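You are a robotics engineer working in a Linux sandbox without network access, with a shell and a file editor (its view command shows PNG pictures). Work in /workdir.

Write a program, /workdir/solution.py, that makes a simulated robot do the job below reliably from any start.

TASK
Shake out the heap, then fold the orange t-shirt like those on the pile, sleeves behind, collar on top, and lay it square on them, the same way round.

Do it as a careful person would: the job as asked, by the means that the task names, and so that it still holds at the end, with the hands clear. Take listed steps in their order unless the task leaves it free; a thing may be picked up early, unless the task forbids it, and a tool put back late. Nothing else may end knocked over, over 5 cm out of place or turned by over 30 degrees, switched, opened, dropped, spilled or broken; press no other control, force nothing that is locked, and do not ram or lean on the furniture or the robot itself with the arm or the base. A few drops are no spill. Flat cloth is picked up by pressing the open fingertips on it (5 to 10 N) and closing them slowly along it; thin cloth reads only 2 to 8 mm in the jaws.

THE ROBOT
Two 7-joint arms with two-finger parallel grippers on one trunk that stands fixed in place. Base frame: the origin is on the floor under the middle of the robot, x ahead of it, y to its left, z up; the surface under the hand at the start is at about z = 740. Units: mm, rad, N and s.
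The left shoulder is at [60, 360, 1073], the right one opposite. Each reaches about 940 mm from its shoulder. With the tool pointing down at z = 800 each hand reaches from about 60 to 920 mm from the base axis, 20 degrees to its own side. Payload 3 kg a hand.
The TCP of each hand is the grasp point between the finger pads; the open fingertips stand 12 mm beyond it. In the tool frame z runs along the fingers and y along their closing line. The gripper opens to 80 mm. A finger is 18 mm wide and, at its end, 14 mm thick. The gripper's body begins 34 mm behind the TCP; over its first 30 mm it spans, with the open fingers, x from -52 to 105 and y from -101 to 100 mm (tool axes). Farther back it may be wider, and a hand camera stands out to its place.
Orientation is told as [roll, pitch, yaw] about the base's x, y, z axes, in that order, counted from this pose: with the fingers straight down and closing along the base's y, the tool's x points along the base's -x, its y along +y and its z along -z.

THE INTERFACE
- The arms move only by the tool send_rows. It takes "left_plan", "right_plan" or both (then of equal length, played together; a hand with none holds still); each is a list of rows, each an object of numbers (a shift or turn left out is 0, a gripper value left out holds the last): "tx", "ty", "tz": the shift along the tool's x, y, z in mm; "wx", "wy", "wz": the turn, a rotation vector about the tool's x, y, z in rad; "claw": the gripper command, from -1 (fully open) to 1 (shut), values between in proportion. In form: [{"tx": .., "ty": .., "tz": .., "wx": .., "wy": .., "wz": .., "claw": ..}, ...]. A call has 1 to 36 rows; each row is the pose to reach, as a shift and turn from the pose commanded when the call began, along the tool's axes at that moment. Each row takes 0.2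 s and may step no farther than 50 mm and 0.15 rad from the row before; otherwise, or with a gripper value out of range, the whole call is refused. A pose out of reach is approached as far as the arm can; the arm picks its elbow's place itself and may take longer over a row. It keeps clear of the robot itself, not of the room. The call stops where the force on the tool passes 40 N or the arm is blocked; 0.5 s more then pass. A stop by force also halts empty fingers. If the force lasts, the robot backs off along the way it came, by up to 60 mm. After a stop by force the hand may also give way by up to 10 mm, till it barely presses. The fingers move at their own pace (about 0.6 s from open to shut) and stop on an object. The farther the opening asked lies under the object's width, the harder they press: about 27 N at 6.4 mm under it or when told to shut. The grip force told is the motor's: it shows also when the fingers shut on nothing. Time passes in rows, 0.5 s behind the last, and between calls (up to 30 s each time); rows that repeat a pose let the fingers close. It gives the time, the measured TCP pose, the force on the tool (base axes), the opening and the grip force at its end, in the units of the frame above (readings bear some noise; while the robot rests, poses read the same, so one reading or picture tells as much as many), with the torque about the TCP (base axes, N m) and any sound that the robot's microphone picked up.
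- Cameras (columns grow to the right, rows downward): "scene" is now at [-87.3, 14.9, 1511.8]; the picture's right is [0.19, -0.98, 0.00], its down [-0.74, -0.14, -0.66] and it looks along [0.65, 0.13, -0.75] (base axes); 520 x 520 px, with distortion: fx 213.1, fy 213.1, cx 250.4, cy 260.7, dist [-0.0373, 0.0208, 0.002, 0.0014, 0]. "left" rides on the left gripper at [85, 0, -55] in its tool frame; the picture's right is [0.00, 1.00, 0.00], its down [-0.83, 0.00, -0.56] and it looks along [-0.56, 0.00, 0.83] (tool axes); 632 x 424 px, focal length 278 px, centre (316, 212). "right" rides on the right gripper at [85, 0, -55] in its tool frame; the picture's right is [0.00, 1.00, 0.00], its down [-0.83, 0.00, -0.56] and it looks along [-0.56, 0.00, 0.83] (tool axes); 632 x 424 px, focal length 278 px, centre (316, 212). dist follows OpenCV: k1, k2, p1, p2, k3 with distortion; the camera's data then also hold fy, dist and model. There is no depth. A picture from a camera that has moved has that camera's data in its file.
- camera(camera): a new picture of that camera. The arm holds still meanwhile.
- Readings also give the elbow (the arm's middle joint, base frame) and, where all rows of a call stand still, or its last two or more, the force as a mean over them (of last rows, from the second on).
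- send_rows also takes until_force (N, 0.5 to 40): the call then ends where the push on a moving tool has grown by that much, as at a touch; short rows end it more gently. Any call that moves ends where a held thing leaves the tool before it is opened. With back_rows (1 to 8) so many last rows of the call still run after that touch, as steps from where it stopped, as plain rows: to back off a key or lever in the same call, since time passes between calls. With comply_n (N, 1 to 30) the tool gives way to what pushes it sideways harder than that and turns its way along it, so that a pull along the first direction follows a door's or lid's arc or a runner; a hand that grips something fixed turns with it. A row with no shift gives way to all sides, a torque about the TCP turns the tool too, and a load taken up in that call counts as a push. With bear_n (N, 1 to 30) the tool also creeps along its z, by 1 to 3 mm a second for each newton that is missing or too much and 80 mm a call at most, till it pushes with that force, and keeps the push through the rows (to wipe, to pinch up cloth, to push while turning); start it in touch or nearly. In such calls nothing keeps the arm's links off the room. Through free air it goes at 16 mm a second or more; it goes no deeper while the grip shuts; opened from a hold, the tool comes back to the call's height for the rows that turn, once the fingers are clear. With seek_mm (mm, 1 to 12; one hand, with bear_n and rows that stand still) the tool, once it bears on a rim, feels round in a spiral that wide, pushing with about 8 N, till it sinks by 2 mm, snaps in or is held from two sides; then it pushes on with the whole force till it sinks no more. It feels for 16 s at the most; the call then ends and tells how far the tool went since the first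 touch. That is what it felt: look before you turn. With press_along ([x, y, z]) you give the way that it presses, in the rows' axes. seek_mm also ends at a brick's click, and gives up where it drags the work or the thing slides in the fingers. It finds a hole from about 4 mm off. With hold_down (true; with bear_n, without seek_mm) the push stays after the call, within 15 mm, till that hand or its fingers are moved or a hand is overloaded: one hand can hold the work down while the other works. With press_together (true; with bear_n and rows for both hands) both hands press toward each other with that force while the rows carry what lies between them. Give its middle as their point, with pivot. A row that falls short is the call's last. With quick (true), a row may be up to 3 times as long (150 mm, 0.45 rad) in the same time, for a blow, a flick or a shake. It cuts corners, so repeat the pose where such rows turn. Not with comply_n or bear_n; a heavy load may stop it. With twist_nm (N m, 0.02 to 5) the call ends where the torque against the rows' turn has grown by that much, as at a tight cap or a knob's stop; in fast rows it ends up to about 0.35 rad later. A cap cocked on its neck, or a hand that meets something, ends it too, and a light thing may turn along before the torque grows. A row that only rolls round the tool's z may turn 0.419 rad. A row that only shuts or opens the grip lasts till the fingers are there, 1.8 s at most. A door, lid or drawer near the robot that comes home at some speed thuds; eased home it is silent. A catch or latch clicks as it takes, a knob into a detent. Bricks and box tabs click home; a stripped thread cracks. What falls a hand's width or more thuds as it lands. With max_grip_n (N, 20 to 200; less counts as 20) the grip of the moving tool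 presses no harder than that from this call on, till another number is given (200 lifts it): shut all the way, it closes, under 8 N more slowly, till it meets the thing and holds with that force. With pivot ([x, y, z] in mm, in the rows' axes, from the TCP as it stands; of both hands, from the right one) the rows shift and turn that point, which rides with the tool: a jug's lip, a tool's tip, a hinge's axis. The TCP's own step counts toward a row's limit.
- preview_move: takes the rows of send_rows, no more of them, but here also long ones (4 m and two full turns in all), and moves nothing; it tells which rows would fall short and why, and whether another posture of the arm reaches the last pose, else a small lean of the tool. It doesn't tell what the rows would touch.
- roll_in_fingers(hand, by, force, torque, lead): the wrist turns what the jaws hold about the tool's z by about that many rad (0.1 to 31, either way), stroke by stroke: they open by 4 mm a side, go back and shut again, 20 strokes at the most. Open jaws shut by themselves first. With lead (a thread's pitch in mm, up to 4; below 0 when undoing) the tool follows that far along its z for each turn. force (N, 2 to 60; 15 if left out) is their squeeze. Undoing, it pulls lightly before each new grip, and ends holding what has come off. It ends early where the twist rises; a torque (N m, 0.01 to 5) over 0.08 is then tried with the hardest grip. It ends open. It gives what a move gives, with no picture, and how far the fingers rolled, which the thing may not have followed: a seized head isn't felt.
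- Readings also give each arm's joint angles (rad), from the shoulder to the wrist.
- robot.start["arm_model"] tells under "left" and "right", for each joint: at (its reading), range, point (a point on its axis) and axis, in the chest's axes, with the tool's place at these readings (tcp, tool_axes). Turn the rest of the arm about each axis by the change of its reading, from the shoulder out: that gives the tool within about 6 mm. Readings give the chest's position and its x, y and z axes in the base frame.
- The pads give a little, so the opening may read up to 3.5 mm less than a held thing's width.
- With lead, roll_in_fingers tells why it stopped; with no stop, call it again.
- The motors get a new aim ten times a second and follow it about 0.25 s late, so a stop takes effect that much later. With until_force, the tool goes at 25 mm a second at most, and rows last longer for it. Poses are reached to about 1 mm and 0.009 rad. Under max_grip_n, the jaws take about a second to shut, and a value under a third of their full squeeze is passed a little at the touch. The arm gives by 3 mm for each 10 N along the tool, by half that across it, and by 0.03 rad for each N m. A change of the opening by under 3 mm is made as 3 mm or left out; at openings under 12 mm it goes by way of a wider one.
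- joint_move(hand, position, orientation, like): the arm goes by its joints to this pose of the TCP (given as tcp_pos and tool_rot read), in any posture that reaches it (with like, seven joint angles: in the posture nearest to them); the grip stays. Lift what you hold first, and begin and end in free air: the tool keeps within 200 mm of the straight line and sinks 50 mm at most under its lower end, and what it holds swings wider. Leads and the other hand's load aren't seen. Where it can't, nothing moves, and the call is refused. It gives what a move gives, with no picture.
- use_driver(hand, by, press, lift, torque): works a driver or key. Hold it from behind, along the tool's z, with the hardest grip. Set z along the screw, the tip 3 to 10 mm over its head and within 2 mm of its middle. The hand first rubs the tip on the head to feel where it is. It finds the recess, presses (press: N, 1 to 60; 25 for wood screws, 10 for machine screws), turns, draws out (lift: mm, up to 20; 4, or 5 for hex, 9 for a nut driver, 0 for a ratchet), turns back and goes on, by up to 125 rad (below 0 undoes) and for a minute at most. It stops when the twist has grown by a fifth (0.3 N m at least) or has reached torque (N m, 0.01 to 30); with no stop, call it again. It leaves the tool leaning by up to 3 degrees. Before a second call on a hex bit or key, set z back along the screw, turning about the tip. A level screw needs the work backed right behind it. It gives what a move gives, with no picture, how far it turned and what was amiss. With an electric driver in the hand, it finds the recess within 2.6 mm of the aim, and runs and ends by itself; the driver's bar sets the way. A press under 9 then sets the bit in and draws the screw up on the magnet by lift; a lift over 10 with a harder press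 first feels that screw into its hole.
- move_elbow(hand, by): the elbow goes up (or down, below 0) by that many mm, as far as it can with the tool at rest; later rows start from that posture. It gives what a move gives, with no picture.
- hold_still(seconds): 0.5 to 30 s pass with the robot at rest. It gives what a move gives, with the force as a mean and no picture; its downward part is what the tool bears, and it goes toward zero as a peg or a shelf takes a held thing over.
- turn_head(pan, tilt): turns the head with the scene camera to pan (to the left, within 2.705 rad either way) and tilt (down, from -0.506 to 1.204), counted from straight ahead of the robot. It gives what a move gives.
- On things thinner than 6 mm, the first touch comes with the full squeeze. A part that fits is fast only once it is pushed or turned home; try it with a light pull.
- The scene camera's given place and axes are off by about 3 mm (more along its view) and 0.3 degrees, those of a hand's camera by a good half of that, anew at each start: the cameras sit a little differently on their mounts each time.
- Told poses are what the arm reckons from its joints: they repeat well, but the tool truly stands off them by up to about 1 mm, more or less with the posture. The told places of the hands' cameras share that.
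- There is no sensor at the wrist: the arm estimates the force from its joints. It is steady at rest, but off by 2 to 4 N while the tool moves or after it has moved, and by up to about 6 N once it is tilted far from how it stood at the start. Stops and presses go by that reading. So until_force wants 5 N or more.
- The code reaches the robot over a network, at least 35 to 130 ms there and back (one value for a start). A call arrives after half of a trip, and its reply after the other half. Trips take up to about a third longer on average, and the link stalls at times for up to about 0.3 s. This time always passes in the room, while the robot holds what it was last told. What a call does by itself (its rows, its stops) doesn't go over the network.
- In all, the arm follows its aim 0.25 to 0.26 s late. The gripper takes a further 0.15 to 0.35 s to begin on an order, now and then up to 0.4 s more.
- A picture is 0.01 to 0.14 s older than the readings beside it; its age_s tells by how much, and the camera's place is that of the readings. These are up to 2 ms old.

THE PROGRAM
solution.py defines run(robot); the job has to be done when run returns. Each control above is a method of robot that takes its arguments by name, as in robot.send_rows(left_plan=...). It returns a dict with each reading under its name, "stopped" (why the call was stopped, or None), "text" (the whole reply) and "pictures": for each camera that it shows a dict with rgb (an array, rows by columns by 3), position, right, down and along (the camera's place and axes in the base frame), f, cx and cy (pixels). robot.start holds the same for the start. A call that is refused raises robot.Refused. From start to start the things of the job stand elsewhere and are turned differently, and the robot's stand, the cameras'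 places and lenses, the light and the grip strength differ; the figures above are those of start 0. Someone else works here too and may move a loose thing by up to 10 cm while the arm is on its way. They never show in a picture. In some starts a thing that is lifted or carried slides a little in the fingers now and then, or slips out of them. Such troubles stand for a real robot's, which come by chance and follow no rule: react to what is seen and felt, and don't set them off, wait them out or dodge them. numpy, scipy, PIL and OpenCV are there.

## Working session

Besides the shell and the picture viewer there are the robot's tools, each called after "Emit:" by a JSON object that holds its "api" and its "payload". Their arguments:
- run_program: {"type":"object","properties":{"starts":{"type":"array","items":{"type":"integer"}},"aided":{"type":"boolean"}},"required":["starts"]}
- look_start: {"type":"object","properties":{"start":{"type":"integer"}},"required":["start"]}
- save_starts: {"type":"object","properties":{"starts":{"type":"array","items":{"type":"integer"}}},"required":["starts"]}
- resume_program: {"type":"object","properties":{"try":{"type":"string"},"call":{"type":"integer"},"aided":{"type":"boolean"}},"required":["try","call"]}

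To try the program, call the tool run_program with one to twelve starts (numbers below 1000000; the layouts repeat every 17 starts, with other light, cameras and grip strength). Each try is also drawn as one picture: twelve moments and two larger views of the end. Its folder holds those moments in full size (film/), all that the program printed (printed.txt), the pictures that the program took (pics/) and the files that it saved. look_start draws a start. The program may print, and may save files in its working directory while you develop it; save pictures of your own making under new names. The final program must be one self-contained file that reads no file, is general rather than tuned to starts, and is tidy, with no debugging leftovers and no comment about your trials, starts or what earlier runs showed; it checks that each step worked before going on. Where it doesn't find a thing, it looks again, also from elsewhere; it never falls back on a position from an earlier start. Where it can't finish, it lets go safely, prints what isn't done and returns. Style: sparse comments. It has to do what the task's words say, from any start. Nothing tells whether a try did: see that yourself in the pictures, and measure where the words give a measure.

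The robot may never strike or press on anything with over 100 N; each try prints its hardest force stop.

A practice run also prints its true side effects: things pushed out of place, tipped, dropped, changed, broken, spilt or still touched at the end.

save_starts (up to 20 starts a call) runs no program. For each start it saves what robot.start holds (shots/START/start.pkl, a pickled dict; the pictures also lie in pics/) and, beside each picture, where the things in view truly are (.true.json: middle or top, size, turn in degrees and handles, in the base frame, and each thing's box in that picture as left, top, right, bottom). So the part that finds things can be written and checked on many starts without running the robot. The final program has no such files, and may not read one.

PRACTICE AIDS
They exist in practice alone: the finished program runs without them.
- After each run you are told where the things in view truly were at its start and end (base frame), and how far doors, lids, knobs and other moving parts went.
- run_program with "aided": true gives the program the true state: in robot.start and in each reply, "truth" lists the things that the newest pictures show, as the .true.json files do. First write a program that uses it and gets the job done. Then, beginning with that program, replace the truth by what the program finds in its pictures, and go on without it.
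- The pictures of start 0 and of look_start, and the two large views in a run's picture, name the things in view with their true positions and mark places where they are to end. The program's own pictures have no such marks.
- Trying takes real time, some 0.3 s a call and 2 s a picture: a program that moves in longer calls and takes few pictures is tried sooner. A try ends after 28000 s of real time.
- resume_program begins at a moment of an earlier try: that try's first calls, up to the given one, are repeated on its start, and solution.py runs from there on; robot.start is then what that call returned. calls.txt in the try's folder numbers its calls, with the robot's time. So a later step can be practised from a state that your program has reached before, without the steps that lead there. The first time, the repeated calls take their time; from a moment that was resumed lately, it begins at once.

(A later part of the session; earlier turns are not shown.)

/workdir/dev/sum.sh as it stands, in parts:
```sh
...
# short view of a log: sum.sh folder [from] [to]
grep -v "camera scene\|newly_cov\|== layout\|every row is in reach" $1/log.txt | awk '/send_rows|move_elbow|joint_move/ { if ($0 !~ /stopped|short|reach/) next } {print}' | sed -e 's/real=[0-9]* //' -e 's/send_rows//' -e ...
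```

```bash
cd /workdir; grep -n ">> turn_face_up" runs/044_start222/log.txt; awk '/>> stack/{f=1} f' runs/044_start222/log.txt | grep -v "camera\|preview\|motif\|newly" | sed 's/ real=[0-9]*//; s/ Ey[-0-9]* q[-0-9.]*//g' | cut -c1-230 | head -90; python3 dev/pk.py v/out.png 6 runs/044_start222 runs/044_start230 runs/044_start223 runs/044_start229
```

```text
145:>> turn_face_up
>> stack
>> turn_face_up
105 send_rows  t=203.7 l:[469, 79, 1178] y0.00 p0.35 w79.6 g0 Fz-1 r:[440, -340, 1081] y0.00 p-0.00 w79.9 g0 Fz2 
== aligned (([529, 84], np.float64(0.027)), 'ends', [-211, 0], {1: [88, 86, 87, 85, 88, 88, 89, 87, 86, 62, 0, 0, 0, 0, 0, 0, 0, 0, 0, 0], -1: [87, 86, 86, 87, 87, 88, 87, 89, 90, 78, 0, 0, 0, 0, 0, 0, 0, 0, 0, 0]})
== folded (([423, 81], np.float64(-3.115)), [174, 211])
== choose {'left': ([509, 147], [-1.54, -0.15], 113), 'right': ([512, 21], [1.6, -0.15], 137)}
108 send_rows  t=208.5 l:[508, 147, 850] y-1.54 p-0.15 w39.6 g0 Fz0 r:[512, 22, 850] y1.59 p-0.15 w40.0 g0 Fz0 
110 send_rows  t=210.1 l:[508, 146, 793] y-1.54 p-0.15 w39.6 g0 Fz-0 r:[512, 20, 794] y1.60 p-0.15 w40.0 g0 Fz1 
111 send_rows {'until_force': 12} t=212.7 l:[509, 147, 765] y-1.54 p-0.16 w39.6 g0 Fz2 r:[512, 21, 765] y1.60 p-0.15 w40.0 g0 Fz3 
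112 send_rows {'bear_n': 10} t=213.9 l:[509, 146, 762] y-1.54 p-0.16 w39.6 g0 Fz5 r:[513, 22, 761] y1.60 p-0.15 w40.0 g0 Fz7 
113 send_rows {'bear_n': 10, 'max_grip_n': 60} t=216.2 l:[493, 144, 760] y-1.54 p-0.15 w8.3 g26 Fz11 r:[496, 22, 761] y1.60 p-0.15 w7.9 g14 Fz9 
114 send_rows {'bear_n': 10} t=217.4 l:[493, 144, 760] y-1.54 p-0.15 w8.3 g27 Fz11 r:[496, 22, 761] y1.60 p-0.15 w7.9 g14 Fz10 
115 send_rows  t=219.2 l:[476, 146, 806] y-1.54 p-0.15 w7.9 g26 Fz-2 r:[481, 19, 806] y1.59 p-0.15 w7.6 g12 Fz1 
== landing (([474, 37], np.float64(-0.3)), [70, -440])
116 send_rows  t=221.8 l:[404, 144, 1002] y-1.54 p-0.15 w7.9 g26 Fz-2 r:[406, 18, 1002] y1.60 p-0.15 w7.6 g13 Fz1 
117 send_rows  t=224.2 l:[589, 66, 1002] y-1.87 p-0.15 w7.9 g26 Fz-2 r:[551, -53, 1003] y1.27 p-0.15 w7.6 g12 Fz-0 
118 send_rows  t=227.2 l:[406, 124, 768] y-1.88 p-0.15 w7.9 g26 Fz8 r:[368, 4, 768] y1.27 p-0.15 w7.6 g13 Fz3 
119 send_rows  t=230.1 l:[407, 124, 769] y-1.88 p-0.15 w36.0 g0 Fz1 r:[368, 3, 767] y1.27 p-0.15 w36.4 g0 Fz2 
120 send_rows  t=231.4 l:[407, 125, 846] y-1.87 p-0.15 w36.0 g0 Fz-1 r:[369, 2, 849] y1.27 p-0.15 w36.4 g0 Fz1 
121 send_rows  t=233.1 l:[406, 124, 941] y-1.87 p-0.15 w79.9 g0 Fz-0 r:[369, 2, 940] y1.27 p-0.15 w79.9 g0 Fz2 
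122 send_rows  t=236.7 l:[480, 300, 1059] y-0.00 p0.00 w79.9 g0 Fz0 r:[440, -340, 1080] y-0.00 p0.01 w79.9 g0 Fz1 
123 joint_move {'hand': 'left'} t=238.4 l:[481, 299, 1060] y-0.00 p0.00 w79.9 g0 Fz-1 r:[440, -340, 1080] y0.00 p0.01 w79.9 g0 Fz2 
124 send_rows  t=240.2 l:[586, 478, 1058] y0.00 p0.35 w79.9 g0 Fz-0 r:[440, -340, 1080] y0.00 p0.00 w79.9 g0 Fz1 
== measure_pile (([544, 477], -0.31), [185, 224, 784, -37])
126 send_rows  t=244.0 l:[514, 38, 1178] y0.00 p0.35 w79.9 g0 Fz1 r:[440, -340, 1080] y0.00 p0.00 w79.9 g0 Fz2 
== aligned (([351, 73], np.float64(2.866)), 'ends', [-210, 0], {1: [83, 85, 85, 86, 88, 90, 92, 87, 83, 74, 0, 0, 0, 0, 0, 0, 0, 0, 0, 0], -1: [85, 84, 84, 87, 89, 90, 92, 90, 89, 65, 0, 0, 0, 0, 0, 0, 0, 0, 0, 0]})
== folded (([452, 44], np.float64(-0.275)), [173, 210])
== print_on (([435, 49], 2.887), 1097)
>> draw
== choose {'left': ([472, 117], [-0.28, 0.0], 62)}
129 send_rows  t=247.7 l:[472, 115, 850] y-0.27 p-0.01 w42.1 g0 Fz-1 r:[440, -340, 1080] y0.00 p0.00 w79.9 g0 Fz1 
131 send_rows  t=249.1 l:[473, 117, 797] y-0.28 p0.00 w42.1 g0 Fz-2 r:[440, -340, 1080] y0.00 p0.00 w79.9 g0 Fz1 
132 send_rows {'until_force': 15} t=250.9 l:[472, 117, 766] y-0.27 p0.00 w42.1 g0 Fz-1 r:[440, -340, 1080] y0.00 p0.00 w79.9 g0 Fz1 
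133 send_rows {'bear_n': 13} t=252.1 l:[472, 116, 762] y-0.27 p0.00 w41.8 g0 Fz15 r:[439, -340, 1080] y0.00 p0.00 w79.9 g0 Fz1 
134 send_rows {'bear_n': 13, 'max_grip_n': 60} t=253.2 l:[471, 115, 761] y-0.27 p0.00 w28.1 g1 Fz0 r:[440, -340, 1080] y0.00 p0.00 w79.9 g0 Fz0 stopped in row 3 (left hand): the force on the tool passed its limit at 40 N (the read
135 send_rows {'bear_n': 13} t=254.8 l:[471, 111, 758] y-0.27 p0.00 w4.3 g30 Fz16 r:[439, -340, 1080] y0.00 p0.00 w79.9 g0 Fz0 
136 send_rows  t=256.0 l:[469, 110, 814] y-0.27 p0.00 w4.0 g30 Fz-1 r:[440, -340, 1080] y0.00 p0.00 w79.9 g0 Fz0 
137 send_rows  t=257.4 l:[473, 117, 771] y-0.27 p0.00 w4.0 g30 Fz1 r:[440, -340, 1080] y0.00 p0.00 w79.9 g0 Fz-0 
PRINT trying again: not all layers are in the fingers
>> let_go
138 send_rows  t=259.1 l:[473, 117, 771] y-0.28 p0.00 w45.4 g0 Fz1 r:[440, -340, 1080] y0.00 p0.00 w44.6 g0 Fz-0 
139 send_rows  t=260.7 l:[473, 117, 969] y-0.28 p0.00 w45.4 g0 Fz-0 r:[440, -340, 1080] y0.00 p0.00 w44.6 g0 Fz1 
140 send_rows  t=261.5 l:[473, 118, 970] y-0.28 p0.00 w45.4 g0 Fz-0 r:[440, -340, 1080] y0.00 p0.00 w44.6 g0 Fz1 
141 send_rows  t=262.8 l:[473, 117, 970] y-0.28 p0.00 w79.9 g0 Fz-0 r:[440, -340, 1080] y0.00 p0.00 w79.9 g0 Fz1 
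142 send_rows  t=264.4 l:[480, 300, 1060] y0.00 p0.00 w79.9 g0 Fz0 r:[440, -340, 1080] y0.00 p0.00 w79.9 g0 Fz1 
143 send_rows  t=266.8 l:[587, 477, 1059] y-0.00 p0.34 w79.9 g0 Fz0 r:[440, -340, 1080] y0.00 p0.00 w79.9 g0 Fz0 
== measure_pile (([544, 477], -0.313), [185, 223, 784, -37])
145 send_rows  t=270.6 l:[488, 47, 1180] y0.00 p0.35 w79.9 g0 Fz-0 r:[440, -340, 1080] y0.00 p0.00 w79.9 g0 Fz1 
== aligned (([349, 80], np.float64(2.869)), 'ends', [-217, 0], {1: [89, 89, 90, 91, 91, 92, 96, 85, 82, 75, 0, 0, 0, 0, 0, 0, 0, 0, 0, 0], -1: [90, 90, 91, 89, 89, 92, 98, 98, 93, 65, 0, 0, 0, 0, 0, 0, 0, 0, 0, 0]})
== folded (([453, 51], np.float64(-0.273)), [181, 217])
== print_on (([436, 63], 2.909), 1239)
>> draw
== choose {'left': ([474, 125], [-0.27, 0.0], 62)}
148 send_rows  t=273.6 l:[473, 125, 851] y-0.27 p0.00 w47.9 g0 Fz-1 r:[440, -340, 1080] y0.00 p-0.00 w79.9 g0 Fz2 
150 send_rows  t=274.9 l:[473, 124, 796] y-0.27 p-0.00 w47.9 g0 Fz-0 r:[440, -340, 1080] y0.00 p-0.00 w79.9 g0 Fz2 
151 send_rows {'until_force': 15} t=276.7 l:[474, 125, 767] y-0.27 p-0.00 w47.9 g0 Fz-0 r:[440, -340, 1080] y0.00 p-0.00 w79.9 g0 Fz2 
152 send_rows {'bear_n': 13} t=277.9 l:[474, 124, 763] y-0.27 p-0.00 w47.5 g0 Fz13 r:[440, -340, 1080] y0.00 p-0.00 w79.9 g0 Fz2 
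153 send_rows {'bear_n': 13, 'max_grip_n': 60} t=279.1 l:[473, 120, 762] y-0.27 p0.00 w38.5 g0 Fz0 r:[440, -340, 1080] y0.00 p-0.00 w79.9 g0 Fz1 stopped in row 3 (left hand): the force on the tool passed its limit at 40 N (the rea
154 send_rows {'bear_n': 13} t=281.5 l:[474, 119, 758] y-0.27 p0.00 w4.0 g30 Fz12 r:[440, -340, 1080] y0.00 p-0.00 w79.9 g0 Fz1 
155 send_rows  t=282.6 l:[470, 114, 814] y-0.28 p0.00 w4.0 g30 Fz-1 r:[440, -340, 1080] y0.00 p-0.00 w79.9 g0 Fz1 
156 send_rows  t=283.8 l:[473, 124, 771] y-0.27 p-0.00 w4.0 g30 Fz1 r:[440, -340, 1080] y0.00 p-0.00 w79.9 g0 Fz1 
PRINT trying again: not all layers are in the fingers
>> let_go
157 send_rows  t=285.0 l:[473, 124, 771] y-0.27 p-0.00 w45.0 g0 Fz1 r:[440, -340, 1080] y0.00 p-0.00 w44.6 g0 Fz1 
158 send_rows  t=286.6 l:[474, 124, 970] y-0.27 p-0.00 w45.0 g0 Fz-1 r:[440, -340, 1080] y0.00 p-0.00 w44.6 g0 Fz1 
159 send_rows  t=287.4 l:[474, 124, 970] y-0.27 p-0.00 w45.0 g0 Fz-1 r:[440, -340, 1080] y0.00 p-0.00 w44.6 g0 Fz1 
160 send_rows  t=288.9 l:[474, 124, 970] y-0.27 p-0.00 w79.9 g0 Fz-1 r:[440, -340, 1080] y0.00 p-0.00 w79.9 g0 Fz1 
161 send_rows  t=291.2 l:[481, 299, 1060] y-0.00 p0.00 w79.9 g0 Fz-1 r:[440, -340, 1080] y0.00 p0.00 w79.9 g0 Fz1 
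162 send_rows  t=292.9 l:[587, 476, 1060] y-0.00 p0.34 w79.9 g0 Fz-0 r:[440, -340, 1080] y0.00 p0.00 w79.9 g0 Fz1 
== measure_pile (([544, 477], -0.308), [186, 224, 784, -37])
164 send_rows  t=296.7 l:[489, 56, 1179] y0.00 p0.35 w79.9 g0 Fz0 r:[440, -339, 1080] y0.00 p-0.00 w79.9 g0 Fz2 
== aligned (([349, 83], np.float64(2.882)), 'ends', [-219, 0], {1: [90, 91, 92, 94, 95, 96, 101, 87, 80, 74, 36, 0, 0, 0, 0, 0, 0, 0, 0, 0], -1: [91, 92, 92, 91, 92, 97, 102, 100, 94, 64, -29, 0, 0, 0, 0, 0, 0, 0, 0, 0]})
== folded (([455, 54], np.float64(-0.26)), [185, 219])
== print_on (([438, 69], 2.923), 1245)
>> draw
== choose {'left': ([474, 127], [-0.26, 0.0], 62)}
167 send_rows  t=300.4 l:[472, 124, 850] y-0.26 p0.00 w54.0 g0 Fz1 r:[440, -339, 1080] y0.00 p-0.00 w79.9 g0 Fz2 
169 send_rows  t=301.9 l:[475, 128, 796] y-0.26 p0.00 w54.0 g0 Fz0 r:[440, -339, 1080] y0.00 p-0.00 w79.9 g0 Fz2 
170 send_rows {'until_force': 15} t=303.8 l:[474, 127, 766] y-0.26 p-0.00 w54.0 g0 Fz-0 r:[440, -339, 1080] y0.00 p-0.00 w79.9 g0 Fz2 
171 send_rows {'bear_n': 13} t=305.0 l:[474, 127, 764] y-0.26 p-0.00 w53.6 g0 Fz14 r:[440, -339, 1080] y0.00 p-0.00 w79.9 g0 Fz2 
172 send_rows {'bear_n': 13, 'max_grip_n': 60} t=306.1 l:[472, 125, 762] y-0.26 p0.00 w43.2 g0 Fz-0 r:[440, -339, 1080] y0.00 p-0.00 w79.9 g0 Fz2 stopped in row 3 (left hand): the force on the tool passed its limit at 40 N (the re
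173 send_rows {'bear_n': 13} t=309.3 l:[473, 122, 757] y-0.26 p-0.00 w4.0 g30 Fz13 r:[440, -339, 1080] y0.00 p-0.00 w79.9 g0 Fz2 
174 send_rows  t=310.3 l:[470, 114, 815] y-0.26 p0.00 w4.0 g29 Fz-1 r:[440, -339, 1080] y0.00 p-0.00 w79.9 g0 Fz1 
175 send_rows  t=315.5 l:[556, 517, 854] y-0.31 p-0.00 w4.0 g29 Fz-1 r:[440, -339, 1080] y0.00 p-0.00 w79.9 g0 Fz0 
176 send_rows  t=317.4 l:[557, 517, 854] y-0.31 p-0.00 w44.6 g0 Fz-1 r:[440, -339, 1080] y0.00 p-0.00 w79.9 g0 Fz0 
177 send_rows  t=319.4 l:[534, 448, 954] y-0.31 p0.00 w44.6 g0 Fz-0 r:[440, -339, 1080] y0.00 p-0.00 w79.9 g0 Fz-0 
>> press
178 send_rows  t=323.4 l:[480, 437, 818] y1.27 p0.00 w79.9 g0 Fz0 r:[440, -339, 1081] y0.00 p-0.00 w79.9 g0 Fz-0 
179 send_rows {'bear_n': 15} t=325.5 l:[481, 437, 798] y1.26 p-0.00 w79.6 g0 Fz11 r:[440, -340, 1080] y0.00 p-0.00 w79.9 g0 Fz-0 
180 send_rows  t=327.3 l:[497, 492, 814] y1.26 p0.00 w79.9 g0 Fz0 r:[440, -339, 1080] y0.00 p-0.00 w79.9 g0 Fz2 
```

View /workdir/v/out.png

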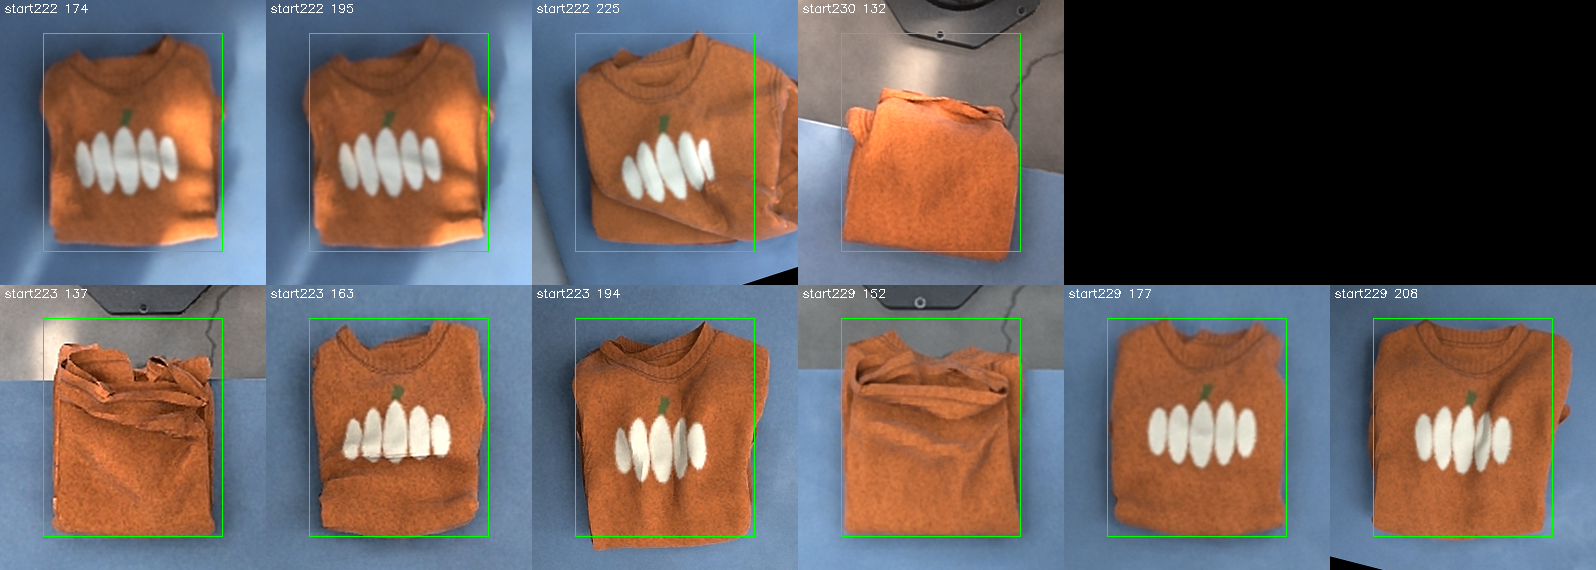

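```bash
cd /workdir; grep -h "passed its limit" runs/04[234]*/log.txt | sed 's/.*stopped in/stopped in/' | cut -c1-330 | sort | uniq -c | sort -rn | head -20; cat dev/ends.py; cat runs/044_start222/printed.txt | head -20
```

```text
     11 stopped in row 3 (left hand): the force on the tool passed its limit at 40 N (the readings are from after the stop); the commanded pose is now the measured one
      2 stopped in row 4 (right hand): the force on the tool passed its limit at 40 N (the readings are from after the stop); the commanded pose is now the measured one
import sys,re,json,numpy as np
sys.path.insert(0,'/workdir'); import final as F
for run in sys.argv[1:]:
    L=open(run+'/log.txt').read().replace('np.float64','').split('\n'); pile=sh=None; pos=[]
    for k,l in enumerate(L):
        v=[float(x) for x in re.findall(r'-?\d+\.?\d*',l)]
        if l.startswith('== measure_pile') and v: pile=F.Frame(np.array(v[:2]),v[2])
        if l.startswith('== folded'): sh=v
        if l.startswith('== print_on') and not pos: mot=v
        if l.startswith('>> draw'): pos=[]; drawing=True
        m=re.search(r' l:(\[.*?\]) y(\S+) p\S+ w(\S+)',l)
        if m and sh and float(m[3])<14: pos.append((json.loads(m[1]),float(m[3])))
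        if l.startswith('== on_pile'):
            S=F.Frame(np.array(sh[:2]),sh[2]); g=[p for p in pos if p[0][2]<770][-1]; t=json.loads(l[l.index("'true', ")+8:-1])
            t=t[0] if t else None
            print(run[5:],'lay',int(run.split('start')[-1])%17,'shirt in pile',np.round(pile.local(S.origin)),'ang %.2f'%(S.angle-pile.angle),'w',sh[3],'grip',np.round(S.local(np.array(g[0][:2]))),g[1],pos[-1][1],'end',np.round(pile.local(np.array(pos[-1][0][:2]))),pos[-1][0][2],'centre',t and t[5][:2],'neck',t and t[4][:2],v[:2]); pos=[]
trying again: not all layers are in the fingers
trying again: not all layers are in the fingers
setback the shirt is crumpled
```

```bash
cd /workdir; for r in runs/04[234]*; do awk -v r=$r '/>> draw/{f=1;n=0} f&&/bear_n.: 13/{n++; s=$0; sub(/ r:\[.*Fz-?[0-9]* Ey-?[0-9]* q-?[0-9.]*/,"",s); sub(/.*l:/,"",s); sub(/ y-?[0-9].*p-?[0-9.]*/,"",s); sub(/ Ey.*q-?[0-9.]*/,"",s); sub(/\(left hand.*/,"",s); o=o " | " s; if(n==3){print substr(r,6), o; o=""; f=0}}' $r/log.txt; done
```

```text
042_start174  | [738, 33, 763] w40.3 g1 Fz11  | [742, 13, 760] w5.8 g7 Fz8  | [743, 12, 760] w5.8 g6 Fz12 
042_start176  | [654, 191, 762] w40.1 g0 Fz10  | [653, 186, 761]ose is now the measured one | [654, 183, 759] w7.7 g26 Fz14 
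042_start177  | [533, 112, 762] w40.0 g0 Fz12  | [535, 92, 760] w7.0 g13 Fz7  | [536, 91, 760] w7.0 g12 Fz11 
042_start178  | [733, 31, 762] w39.9 g1 Fz10  | [738, 11, 761] w8.0 g29 Fz10  | [738, 11, 761] w8.0 g28 Fz12 
042_start180  | [728, 32, 762] w40.0 g0 Fz12  | [732, 12, 760] w8.2 g34 Fz10  | [733, 11, 760] w8.2 g34 Fz13 
042_start182  | [580, 98, 762] w39.9 g1 Fz12  | [580, 78, 761] w8.7 g14 Fz8  | [581, 77, 760] w9.1 g15 Fz12 
042_start183  | [649, 31, 762] w39.8 g1 Fz13  | [649, 27, 761]ose is now the measured one | [651, 23, 759] w8.2 g34 Fz13 
042_start185  | [730, 98, 762] w40.0 g0 Fz11  | [725, 78, 761] w9.4 g27 Fz10  | [725, 77, 760] w9.4 g27 Fz12 
042_start186  | [528, 129, 762] w39.7 g0 Fz11  | [523, 109, 760] w8.4 g8 Fz6  | [523, 108, 759] w8.4 g8 Fz11 
043_start206  | [706, 47, 763] w41.8 g0 Fz14  | [706, 25, 760] w7.2 g19 Fz9  | [707, 25, 759] w7.2 g20 Fz12 
043_start207  | [545, 63, 762] w42.0 g0 Fz12  | [544, 59, 762]ose is now the measured one | [545, 56, 761] w9.0 g30 Fz15 
043_start208  | [737, 47, 762] w42.2 g1 Fz10  | [742, 26, 758] w7.8 g19 Fz10  | [742, 26, 758] w7.8 g19 Fz13 
043_start211  | [514, 114, 763] w41.8 g1 Fz16  | [514, 112, 762]ose is now the measured one | [516, 109, 761] w7.3 g27 Fz15 
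043_start213  | [737, 63, 762] w42.2 g0 Fz11  | [740, 41, 757] w6.5 g26 Fz10  | [741, 40, 757] w6.5 g27 Fz12 
043_start214  | [737, 44, 762] w42.0 g0 Fz14  | [738, 41, 760]ose is now the measured one | [740, 36, 758] w7.2 g15 Fz13 
043_start214  | [735, 51, 764] w47.8 g0 Fz11  | [740, 26, 760] w7.8 g15 Fz9  | [740, 26, 759] w7.8 g16 Fz11 
043_start217  | [640, 44, 763] w42.2 g1 Fz14  | [644, 23, 761] w8.8 g20 Fz12  | [644, 22, 761] w9.0 g20 Fz12 
043_start218  | [651, 250, 763] w41.9 g1 Fz12  | [652, 229, 760] w6.8 g14 Fz10  | [652, 229, 759] w6.8 g14 Fz12 
043_start220  | [521, 138, 762] w41.3 g0 Fz13  | [516, 118, 761] w8.6 g21 Fz9  | [516, 118, 761] w8.6 g21 Fz13 
044_start221  | [519, 162, 763] w41.8 g0 Fz13  | [519, 161, 762]ose is now the measured one | [519, 158, 758] w7.2 g28 Fz16 
044_start222  | [472, 116, 762] w41.8 g0 Fz15  | [471, 115, 761]ose is now the measured one | [471, 111, 758] w4.3 g30 Fz16 
044_start222  | [474, 124, 763] w47.5 g0 Fz13  | [473, 120, 762]ose is now the measured one | [474, 119, 758] w4.0 g30 Fz12 
044_start222  | [474, 127, 764] w53.6 g0 Fz14  | [472, 125, 762]ose is now the measured one | [473, 122, 757] w4.0 g30 Fz13 
044_start223  | [709, 31, 762] w42.2 g1 Fz13  | [708, 8, 761] w7.5 g42 Fz9  | [709, 7, 760] w7.5 g41 Fz12 
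044_start226  | [688, 144, 763] w41.8 g0 Fz13  | [691, 122, 760] w7.8 g20 Fz10  | [691, 122, 760] w7.8 g20 Fz11 
044_start227  | [653, 185, 762] w41.8 g0 Fz10  | [654, 163, 759] w6.6 g28 Fz12  | [654, 163, 759] w6.6 g28 Fz12 
044_start229  | [736, 46, 763] w41.8 g1 Fz12  | [741, 24, 760] w8.1 g16 Fz11  | [741, 24, 760] w8.4 g16 Fz12 
044_start232  | [654, 151, 762] w41.6 g0 Fz12  | [656, 129, 758] w7.0 g21 Fz10  | [656, 129, 758] w7.0 g21 Fz13 
044_start233  | [589, 82, 762] w41.9 g0 Fz10  | [587, 60, 760] w8.2 g16 Fz10  | [587, 59, 759] w8.2 g16 Fz14 
044_start235  | [669, 228, 763] w41.5 g0 Fz12  | [670, 226, 761]ose is now the measured one | [671, 224, 760] w4.3 g33 Fz12 
044_start235  | [670, 234, 764] w47.9 g0 Fz11  | [671, 208, 758] w7.0 g19 Fz10  | [670, 208, 758] w7.0 g19 Fz12 
044_start236  | [718, 96, 762] w41.8 g0 Fz15  | [717, 94, 761]ose is now the measured one | [717, 91, 757] w7.4 g16 Fz14 
```

```bash
cd /workdir; python3 dev/ends.py runs/042* runs/043* runs/044* 2>&1 | cut -c1-220; cat dev/fin.py; ls dev
```

```text
042_start177 lay 7 shirt in pile [ -14. -321.] ang -0.22 w 177.0 grip [ 5. 56.] 7.0 5.1 end [ 5. 48.] 856 centre [-5, 5] neck [116, 9] [6.0, 22.0]
042_start178 lay 8 shirt in pile [ -94. -370.] ang -0.13 w 183.0 grip [ 8. 59.] 8.0 7.7 end [ 8. 51.] 853 centre [-5, 6] neck [109, -3] [2.0, 11.0]
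042_start180 lay 10 shirt in pile [ -78. -381.] ang -0.16 w 179.0 grip [ 7. 58.] 8.2 7.3 end [ 6. 50.] 854 centre [0, 12] neck [111, 4] [7.0, 8.0]
042_start182 lay 12 shirt in pile [ -12. -312.] ang 0.08 w 170.0 grip [10. 53.] 9.1 7.6 end [ 8. 45.] 851 centre [-5, 7] neck [114, 2] [4.0, 11.0]
042_start183 lay 13 shirt in pile [ -22. -324.] ang -0.28 w 169.0 grip [ 8. 65.] 8.2 6.9 end [ 6. 44.] 852 centre [-10, 10] neck [108, 3] [4.0, 7.0]
042_start185 lay 15 shirt in pile [ -11. -317.] ang 0.02 w 176.0 grip [ 9. 56.] 9.4 7.7 end [ 7. 48.] 851 centre [-5, 14] neck [109, 13] [7.0, 14.0]
042_start186 lay 16 shirt in pile [  24. -323.] ang 0.28 w 171.0 grip [ 6. 54.] 8.4 7.8 end [ 6. 46.] 852 centre [-1, 10] neck [114, 25] [9.0, 16.0]
043_start206 lay 2 shirt in pile [  -8. -321.] ang -0.02 w 192.0 grip [ 1. 61.] 7.2 6.4 end [ 1. 51.] 854 centre [-8, 8] neck [101, -3] [13.0, 25.0]
043_start207 lay 3 shirt in pile [  -8. -324.] ang 0.05 w 175.0 grip [ 2. 69.] 9.0 7.5 end [-0. 44.] 849 centre [-11, 8] neck [105, 6] [12.0, 13.0]
043_start208 lay 4 shirt in pile [-119. -379.] ang -0.03 w 197.0 grip [ 1. 63.] 7.8 6.8 end [ 0. 53.] 853 centre [-8, -14] neck [107, -11] [1.0, 70.0]
043_start211 lay 7 shirt in pile [ -19. -317.] ang -0.15 w 176.0 grip [ 1. 71.] 7.3 6.9 end [ 1. 43.] 855 centre [-10, 1] neck [106, 7] [12.0, 15.0]
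043_start213 lay 9 shirt in pile [-106. -480.] ang 0.01 w 198.0 grip [ 1. 63.] 6.5 6.3 end [ 0. 54.] 846 centre [-13, -3] neck [104, -12] [3.0, 12.0]
043_start214 lay 10 shirt in pile [ -70. -369.] ang -0.17 w 190.0 grip [ 2. 55.] 7.8 7.0 end [ 3. 49.] 856 centre [-10, 11] neck [100, 17] [15.0, 25.0]
043_start217 lay 13 shirt in pile [  -7. -318.] ang -0.18 w 182.0 grip [ 1. 57.] 9.0 7.7 end [ 1. 46.] 853 centre [-7, 9] neck [103, 7] [11.0, 12.0]
043_start218 lay 14 shirt in pile [ -21. -337.] ang 0.02 w 177.0 grip [ 1. 57.] 6.8 6.1 end [ 1. 44.] 853 centre [-3, -13] neck [99, -1] [2.0, 35.0]
043_start220 lay 16 shirt in pile [  23. -322.] ang 0.27 w 184.0 grip [ 1. 60.] 8.6 7.8 end [ 1. 48.] 852 centre [-4, 16] neck [113, 9] [17.0, 18.0]
044_start221 lay 0 shirt in pile [  75. -321.] ang 0.09 w 174.0 grip [ 1. 71.] 7.2 6.7 end [ 2. 38.] 856 centre [-7, 2] neck [110, 2] [8.0, 7.0]
044_start223 lay 2 shirt in pile [ -14. -325.] ang -0.08 w 171.0 grip [ 2. 49.] 7.5 7.0 end [-3. 35.] 854 centre [-15, -1] neck [96, 9] [10.0, 17.0]
044_start226 lay 5 shirt in pile [ -80. -538.] ang -0.25 w 179.0 grip [ 0. 55.] 7.8 6.7 end [ 4. 40.] 850 centre [-5, -1] neck [107, -17] [2.0, 9.0]
044_start227 lay 6 shirt in pile [ -13. -321.] ang 0.01 w 175.0 grip [ 1. 53.] 6.6 6.2 end [ 1. 38.] 855 centre [-13, 3] neck [107, -8] [8.0, 15.0]
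044_start229 lay 8 shirt in pile [ -80. -355.] ang -0.09 w 183.0 grip [ 1. 57.] 8.4 7.2 end [ 1. 40.] 853 centre [-12, -5] neck [108, -17] [4.0, 27.0]
044_start232 lay 11 shirt in pile [ -19. -322.] ang -0.14 w 171.0 grip [ 1. 51.] 7.0 6.7 end [ 1. 35.] 858 centre [-6, 3] neck [104, -9] [7.0, 12.0]
044_start233 lay 12 shirt in pile [  -5. -322.] ang -0.05 w 165.0 grip [ 1. 48.] 8.2 7.6 end [-1. 33.] 852 centre [-8, 2] neck [109, -12] [2.0, 5.0]
044_start235 lay 14 shirt in pile [ -10. -351.] ang -0.06 w 178.0 grip [ 0. 48.] 7.0 6.3 end [-1. 40.] 857 centre [-4, 7] neck [112, 14] [12.0, 15.0]
044_start236 lay 15 shirt in pile [ -18. -326.] ang -0.08 w 182.0 grip [ 3. 74.] 7.4 6.7 end [ 0. 40.] 853 centre [-7, -2] neck [106, -3] [6.0, 13.0]
# fin.py out runs... : last picture of the pile from above in the pile's frame, with the pile's true outline
import sys,re,glob,numpy as np,cv2
sys.path.insert(0,'/workdir/dev')
from tv import load,sheet
from base import project
P={0:(547,414,-23),1:(546,477,-18),2:(716,283,0),3:(644,292,-21),4:(784,360,13),5:(581,595,19),6:(665,428,-1),7:(452,345,16),8:(733,329,14),9:(807,462,5),10:(712,342,15),11:(614,395,11),12:(615,331,-6),13:(561,269,18),14:(669,507,0),15:(804,327,-17),16:(649,344,-32)}
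def pic(f,lay,z=795,s=1.15,h=170):
    x,y,a=P[lay%17]; a=np.radians(a); p=load(f)
    U,V=np.meshgrid(np.arange(h,-h,-1/s),np.arange(h*.85,-h*.85,-1/s),indexing='ij')
    W=np.stack([x+U*np.cos(a)-V*np.sin(a),y+U*np.sin(a)+V*np.cos(a),np.full_like(U,z)],-1)
    uv=project(p,W).astype(np.float32)
    im=cv2.remap(p['rgb'],uv[...,0],uv[...,1],cv2.INTER_CUBIC)
    im=np.ascontiguousarray(np.clip(im*(150/np.percentile(im,75)),0,255).astype(np.uint8))
    q=lambda u,v:(int((h*.85-v)*s),int((h-u)*s))
    cv2.rectangle(im,q(114.5,94.5),q(-114.5,-94.5),(0,255,0),1)
    cv2.putText(im,f.split('/')[-3]+' '+f.split('/')[-1][:3],(4,12),0,0.4,(255,255,255))
    return im
if __name__=='__main__':
    ims=[]
    for r in sys.argv[3:]:
        r,_,k=r.partition(':')
        lay=int(r.rstrip('/').split('start')[-1]); fs=sorted(glob.glob(r+'/pics/*left.png'))
        for i in (k or '-1').split(','): ims.append(pic(fs[int(i)],lay))
    sheet(ims,int(sys.argv[2]),sys.argv[1])
after.py
base.py
cap.py
carry.sh
crop.py
dbg.py
e1.py
e10.py
e11.py
e12.py
e13.py
e14.py
e15.py
e16.py
e2.py
e3.py
e4.py
e5.py
e6.py
e7.py
e8.py
e9.py
edges.py
edges2.py
elb.py
ends.py
fin.py
folds.sh
jar.py
l5.py
lay2.py
lays.py
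mont.py
o1.py
o2.py
o3.py
o4.py
o5.py
off.py
one.py
pk.py
room.py
side.py
sides.py
states.py
steps.py
steps2.py
strip.py
sum.sh
t1.py
t2.py
t3.py
t4.py
tv.py
v.py
warm.py
x1.py
x2.py
x3.py
x4.py
x5.py
x_stereo.py
```

```bash
cd /workdir; python3 dev/pk.py v/out.png 6 runs/044_start22[1367] runs/044_start229 runs/044_start23[2356] runs/043_start2{06,08,13,17,18}; cat dev/pk.py
```

```text
# strip, face-down package, face-up package, final: for each run
import sys,glob,re,numpy as np,cv2
sys.path.insert(0,'/workdir/dev')
from tv import load,sheet
from base import project
import fin
def crop(f,x,y,a,z,s=0.95,hu=150,hv=140):
    p=load(f)
    U,V=np.meshgrid(np.arange(hu,-hu,-1/s),np.arange(hv,-hv,-1/s),indexing='ij')
    W=np.stack([x+U*np.cos(a)-V*np.sin(a),y+U*np.sin(a)+V*np.cos(a),np.full_like(U,z)],-1)
    uv=project(p,W).astype(np.float32)
    im=cv2.remap(p['rgb'],uv[...,0],uv[...,1],cv2.INTER_CUBIC)
    im=np.ascontiguousarray(np.clip(im*(150/np.percentile(im,75)),0,255).astype(np.uint8))
    q=lambda u,v:(int((hv-v)*s),int((hu-u)*s))
    cv2.rectangle(im,q(114.5,94.5),q(-114.5,-94.5),(0,255,0),1)
    cv2.putText(im,f.split('/')[-3][4:]+' '+f.split('/')[-1][:3],(4,12),0,0.4,(255,255,255))
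    return im
ims=[]
for run in sys.argv[3:]:
    fs=sorted(glob.glob(run+'/pics/*left.png'))[1:]; n=0; row=[]; pile=None; pressed=False
    for l in open(run+'/log.txt'):
        l=l.replace('np.float64','')
        if ' camera left' in l[:20]: n+=1
        v=[float(x) for x in re.findall(r'-?\d+\.?\d*',l)]
        if l.startswith('== folded'): row.append(crop(fs[n-1],v[0],v[1],v[2],758))
        if l.startswith('== measure_pile') and v: pile=v
        if l.startswith('>> press'): pressed=True
        if ' camera left' in l[:20] and pressed:
            x,y,a=fin.P[int(run.rstrip('/').split('start')[-1])%17]
            row.append(crop(fs[n-1],x,y,np.radians(a),798)); ims+=row[-3:]; row=[]; pressed=False
    if row: ims+=(row+[row[0]*0]*3)[:3]
sheet(ims,int(sys.argv[2]),sys.argv[1])
```

View /workdir/v/out.png

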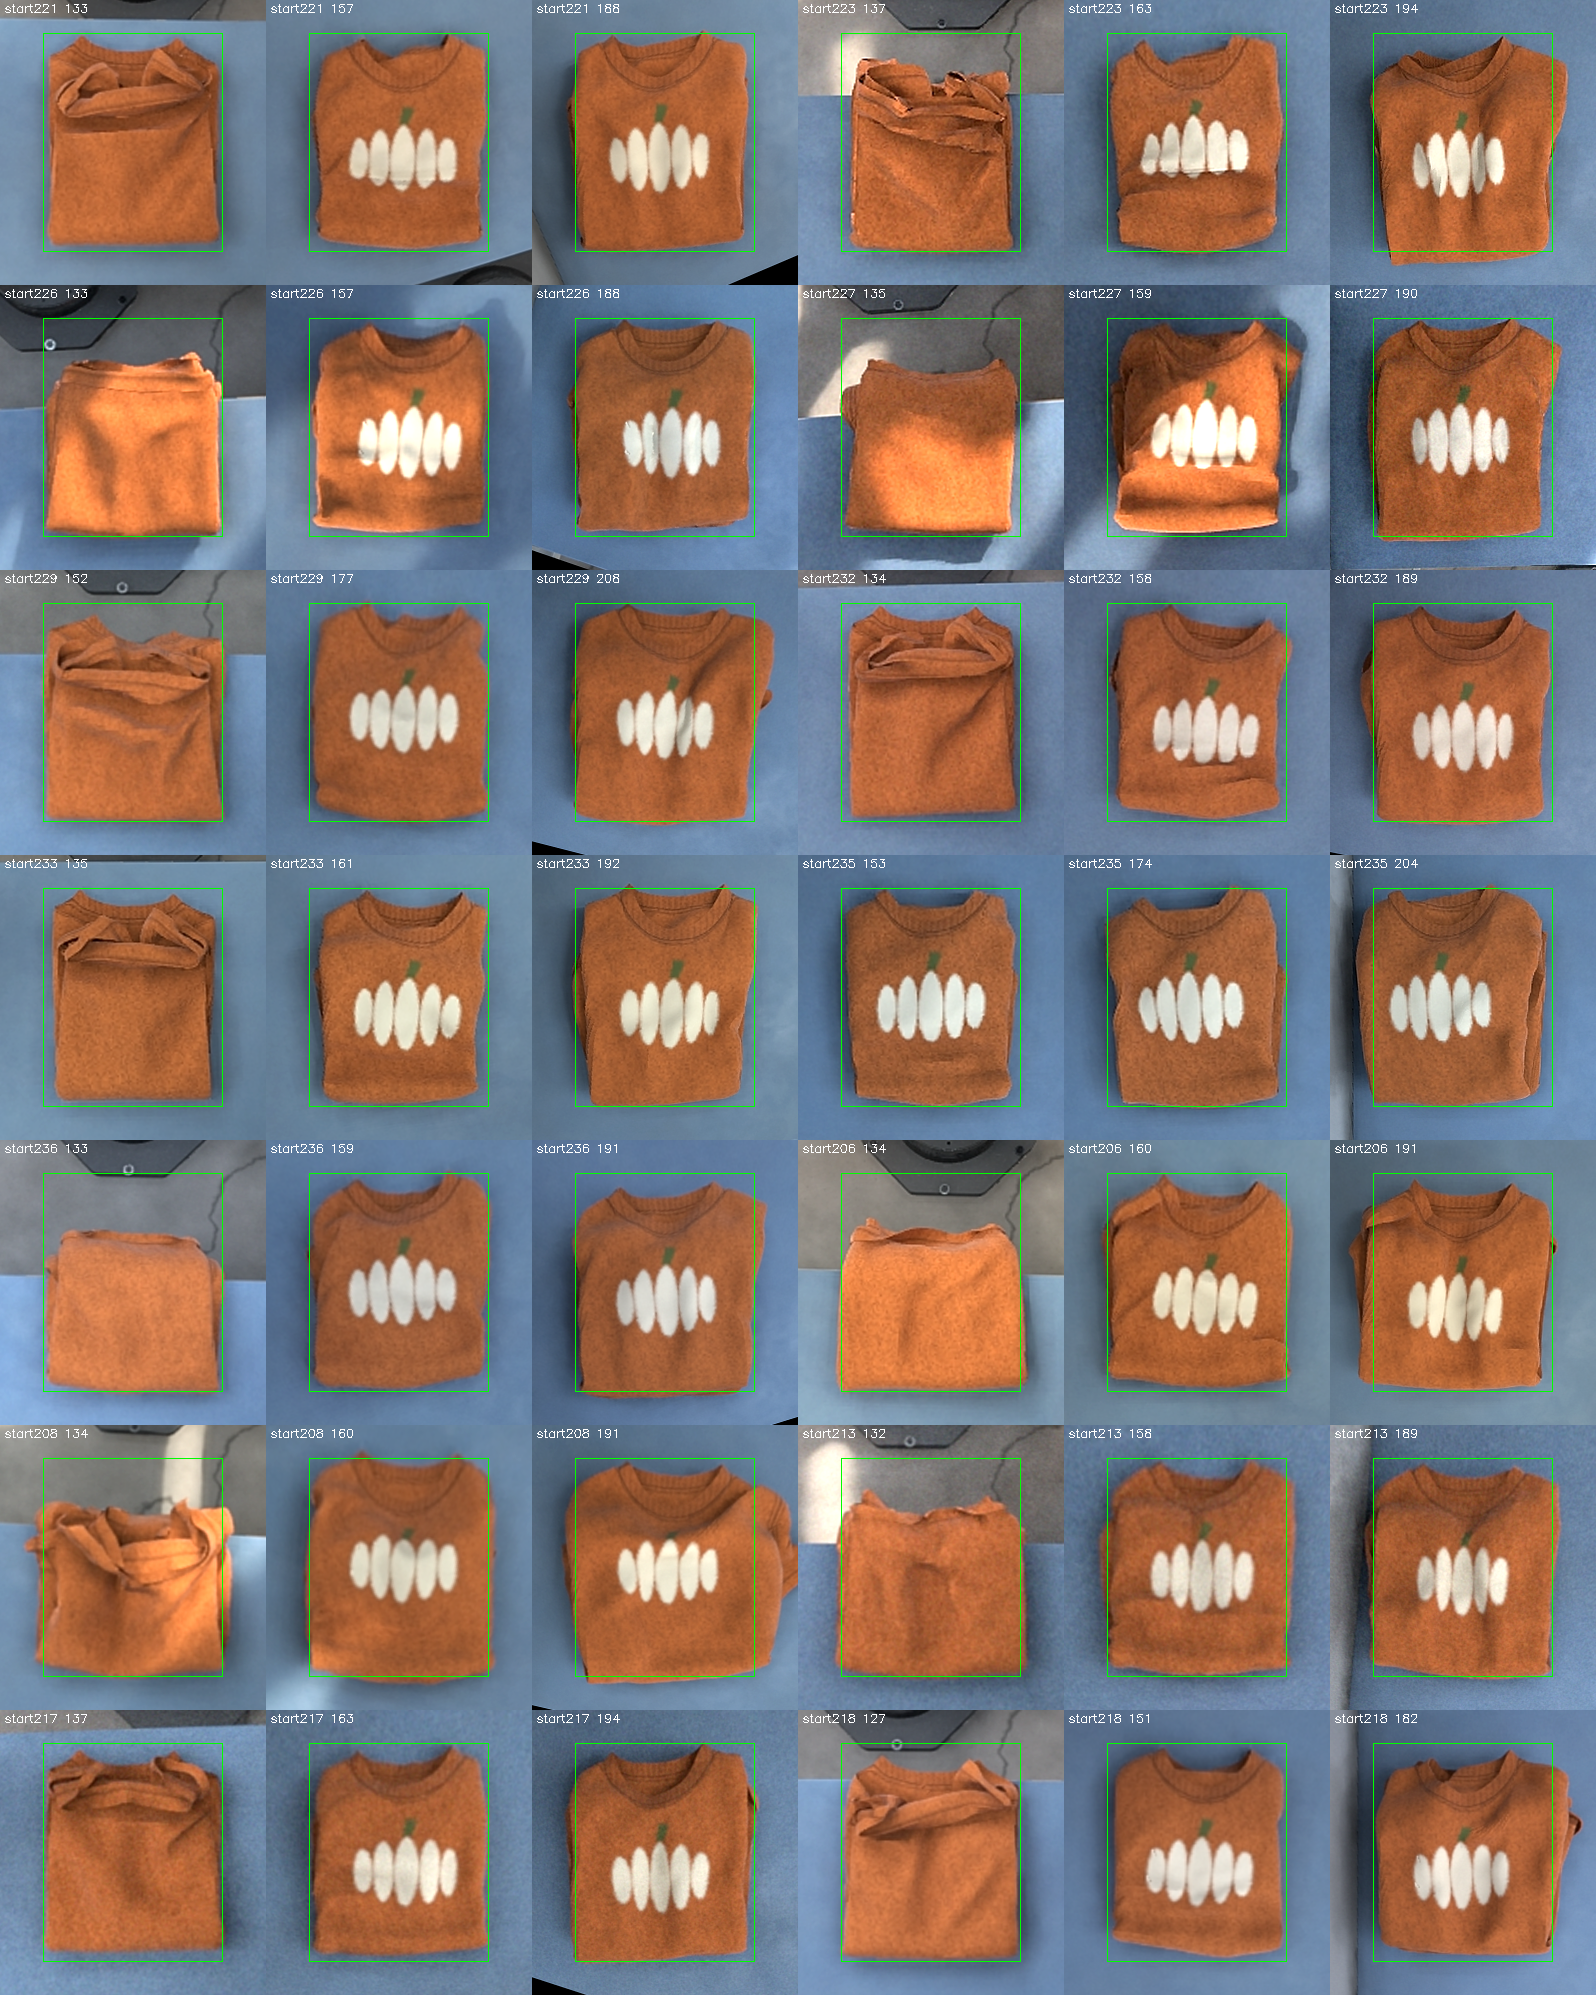

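```bash
cd /workdir; awk '/>> fold_sides/{f=1} f' runs/044_start230/log.txt | grep -v "preview\|motif\|newly" | sed 's/ real=[0-9]*//; s/ Ey[-0-9]* q[-0-9.]*//g; s/np.float64//g' | grep -n "camera left\|==\|>>\|PRINT\|bear_n" | cut -c1-330; ls runs/044_start230/pics/*left.png | tail -8; python3 dev/tv.py v/out.png 4 0.7 330,1000,-320,330 $(ls runs/044_start230/pics/*left.png | tail -8)
```

```text
1:>> fold_sides
2:== aligned (([827, 33], (0.009)), 'ends', [-354, 0], {1: [164, 160, 159, 157, 157, 157, 159, 160, 160, 160, 160, 204, 211, 221, 229, 221, 185, 0, 0, 0], -1: [162, 160, 159, 159, 159, 159, 159, 158, 160, 160, 160, 180, 206, 213, 223, 231, 203, 0, 0, 0]})
3:== choose {'left': ([798, 189], [0.01, -0.15], 66), 'right': ([520, 225], [0.01, -0.15], 125)}
8:60 send_rows {'bear_n': 7.0} t=124.1 l:[798, 189, 756] y0.01 p-0.15 w31.5 g0 Fz3 r:[521, 224, 756] y0.00 p-0.15 w31.9 g0 Fz6 
9:61 send_rows {'bear_n': 7.0, 'max_grip_n': 60} t=125.9 l:[800, 174, 756] y0.01 p-0.15 w2.7 g27 Fz6 r:[521, 211, 756] y0.01 p-0.15 w6.1 g3 Fz9 
10:62 send_rows {'bear_n': 7.0} t=127.1 l:[800, 174, 756] y0.01 p-0.15 w2.7 g27 Fz6 r:[522, 211, 756] y0.01 p-0.15 w6.1 g3 Fz9 
21:73 camera left own [[800, 65, 775], [819, -117, 741], [516, -187, 750], [506, 61, 764]] neck [478, 35, 680] open 0.63 top 775.0
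23:== aligned (([829, 33], (0.011)), 'ends', [-365, 0], {1: [78, 81, 83, 85, 85, 87, 88, 88, 90, 90, 89, 89, 87, 87, 87, 84, 88, 86, 0, 0], -1: [162, 160, 159, 159, 159, 159, 158, 160, 160, 160, 160, 171, 205, 211, 221, 230, 208, -22, 0, 0]})
24:== aligned (([829, 33], (0.011)), 'ends', [-365, 0], {1: [78, 81, 83, 85, 85, 87, 88, 88, 90, 90, 89, 89, 87, 87, 87, 84, 88, 86, 0, 0], -1: [162, 160, 159, 159, 159, 159, 158, 160, 160, 160, 160, 171, 205, 211, 221, 230, 208, -22, 0, 0]})
25:== choose {'right': ([804, -121], [0.01, -0.15], 125), 'left': ([527, -161], [0.01, -0.3], 22)}
30:79 send_rows {'bear_n': 7.0} t=157.7 l:[528, -162, 757] y0.02 p-0.30 w31.5 g0 Fz5 r:[805, -120, 755] y0.01 p-0.15 w31.5 g0 Fz1 
31:80 send_rows {'bear_n': 7.0, 'max_grip_n': 60} t=159.5 l:[529, -148, 757] y0.02 p-0.31 w6.1 g4 Fz7 r:[807, -106, 754] y0.01 p-0.15 w2.7 g27 Fz7 
32:81 send_rows {'bear_n': 7.0} t=160.7 l:[529, -149, 757] y0.02 p-0.31 w6.1 g4 Fz7 r:[807, -106, 754] y0.01 p-0.15 w2.7 g27 Fz7 
40:89 camera left own [[802, 74, 774], [809, 8, 768], [516, -6, 762], [507, 59, 764]] neck [477, 31, 681] open 0.43 top 782.0
42:== aligned (([832, 33], (0.011)), 'ends', [-371, 0], {1: [77, 79, 83, 85, 86, 86, 88, 88, 89, 89, 89, 89, 88, 88, 86, 84, 86, 87, 0, 0], -1: [83, 83, 83, 83, 84, 84, 84, 84, 85, 85, 85, 85, 85, 84, 84, 82, 96, 93, 0, 0]})
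43:>> fold_in_half
44:== aligned (([821, 29], (-0.003)), 'ends', [-358, 0], {1: [76, 78, 80, 82, 82, 84, 84, 85, 85, 85, 85, 83, 83, 83, 81, 77, 81, 0, 0, 0], -1: [80, 80, 80, 80, 80, 82, 83, 83, 83, 83, 85, 85, 85, 83, 83, 91, 95, 0, 0, 0]})
45:== choose {'left': ([803, 93], [-1.57, -0.3], 73), 'right': ([803, -35], [1.57, -0.3], 73)}
50:95 send_rows {'bear_n': 7.0} t=186.4 l:[803, 92, 760] y-1.57 p-0.30 w31.9 g0 Fz6 r:[803, -34, 757] y1.57 p-0.30 w31.5 g0 Fz4 
51:96 send_rows {'bear_n': 7.0, 'max_grip_n': 60} t=188.7 l:[790, 92, 759] y-1.57 p-0.29 w6.5 g10 Fz8 r:[790, -34, 756] y1.57 p-0.30 w2.7 g27 Fz5 
52:97 send_rows {'bear_n': 7.0} t=189.9 l:[790, 92, 760] y-1.57 p-0.29 w6.5 g10 Fz7 r:[790, -34, 756] y1.57 p-0.30 w2.7 g27 Fz8 
63:>> stack
64:>> turn_face_up
66:109 camera left own [[485, 63, 666], [482, 10, 674], [505, -6, 759], [491, 59, 755]] neck [489, 24, 673] open 0.21 top 777.0
68:== aligned (([601, 50], (0.208)), 'ends', [-172, 0], {1: [87, 89, 91, 93, 93, 86, 78, 27, 0, 0, 0, 0, 0, 0, 0, 0, 0, 0, 0, 0], -1: [94, 91, 90, 88, 83, 86, 91, 57, 0, 0, 0, 0, 0, 0, 0, 0, 0, 0, 0, 0]})
69:== folded (([488, 26], (-2.933)), [179, 230])
70:== choose {'left': ([570, 108], [-1.36, -0.15], 137), 'right': ([596, -16], [1.78, -0.15], 137)}
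75:115 send_rows {'bear_n': 10} t=221.8 l:[571, 107, 762] y-1.36 p-0.15 w39.9 g0 Fz6 r:[597, -14, 759] y1.78 p-0.15 w40.3 g1 Fz8 
76:116 send_rows {'bear_n': 10, 'max_grip_n': 60} t=223.6 l:[554, 103, 761] y-1.36 p-0.15 w6.8 g22 Fz11 r:[580, -17, 759] y1.77 p-0.15 w8.4 g10 Fz11 
77:117 send_rows {'bear_n': 10} t=224.8 l:[554, 103, 761] y-1.36 p-0.15 w6.8 g22 Fz10 r:[580, -17, 759] y1.77 p-0.15 w8.4 g11 Fz10 
79:== landing (([753, -19], (0.086)), [-90, -470])
91:130 camera left own [[807, 80, 760], [826, -21, 752], [753, -49, 753], [748, 20, 750]] neck [824, 2, 751] open 0.24 top 787.0
92:== measure_pile (([804, 457], 0.095), [190, 232, 779, -36])
94:132 camera left own [[807, 80, 760], [826, -21, 752], [753, -49, 753], [748, 20, 750]] neck [824, 2, 751] open 0.24 top 787.0
96:== aligned (([628, -36], (3.359)), 'ends', [-199, 0], {1: [89, 87, 88, 93, 94, 95, 98, 100, 89, -30, 0, 0, 0, 0, 0, 0, 0, 0, 0, 0], -1: [86, 88, 90, 93, 92, 95, 98, 88, 79, 38, 0, 0, 0, 0, 0, 0, 0, 0, 0, 0]})
97:PRINT setback the folded shirt is not of the pile's size
runs/044_start230/pics/016_left.png
runs/044_start230/pics/040_left.png
runs/044_start230/pics/067_left.png
runs/044_start230/pics/090_left.png
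runs/044_start230/pics/109_left.png
runs/044_start230/pics/132_left.png
runs/044_start230/pics/156_left.png
runs/044_start230/pics/158_left.png
```

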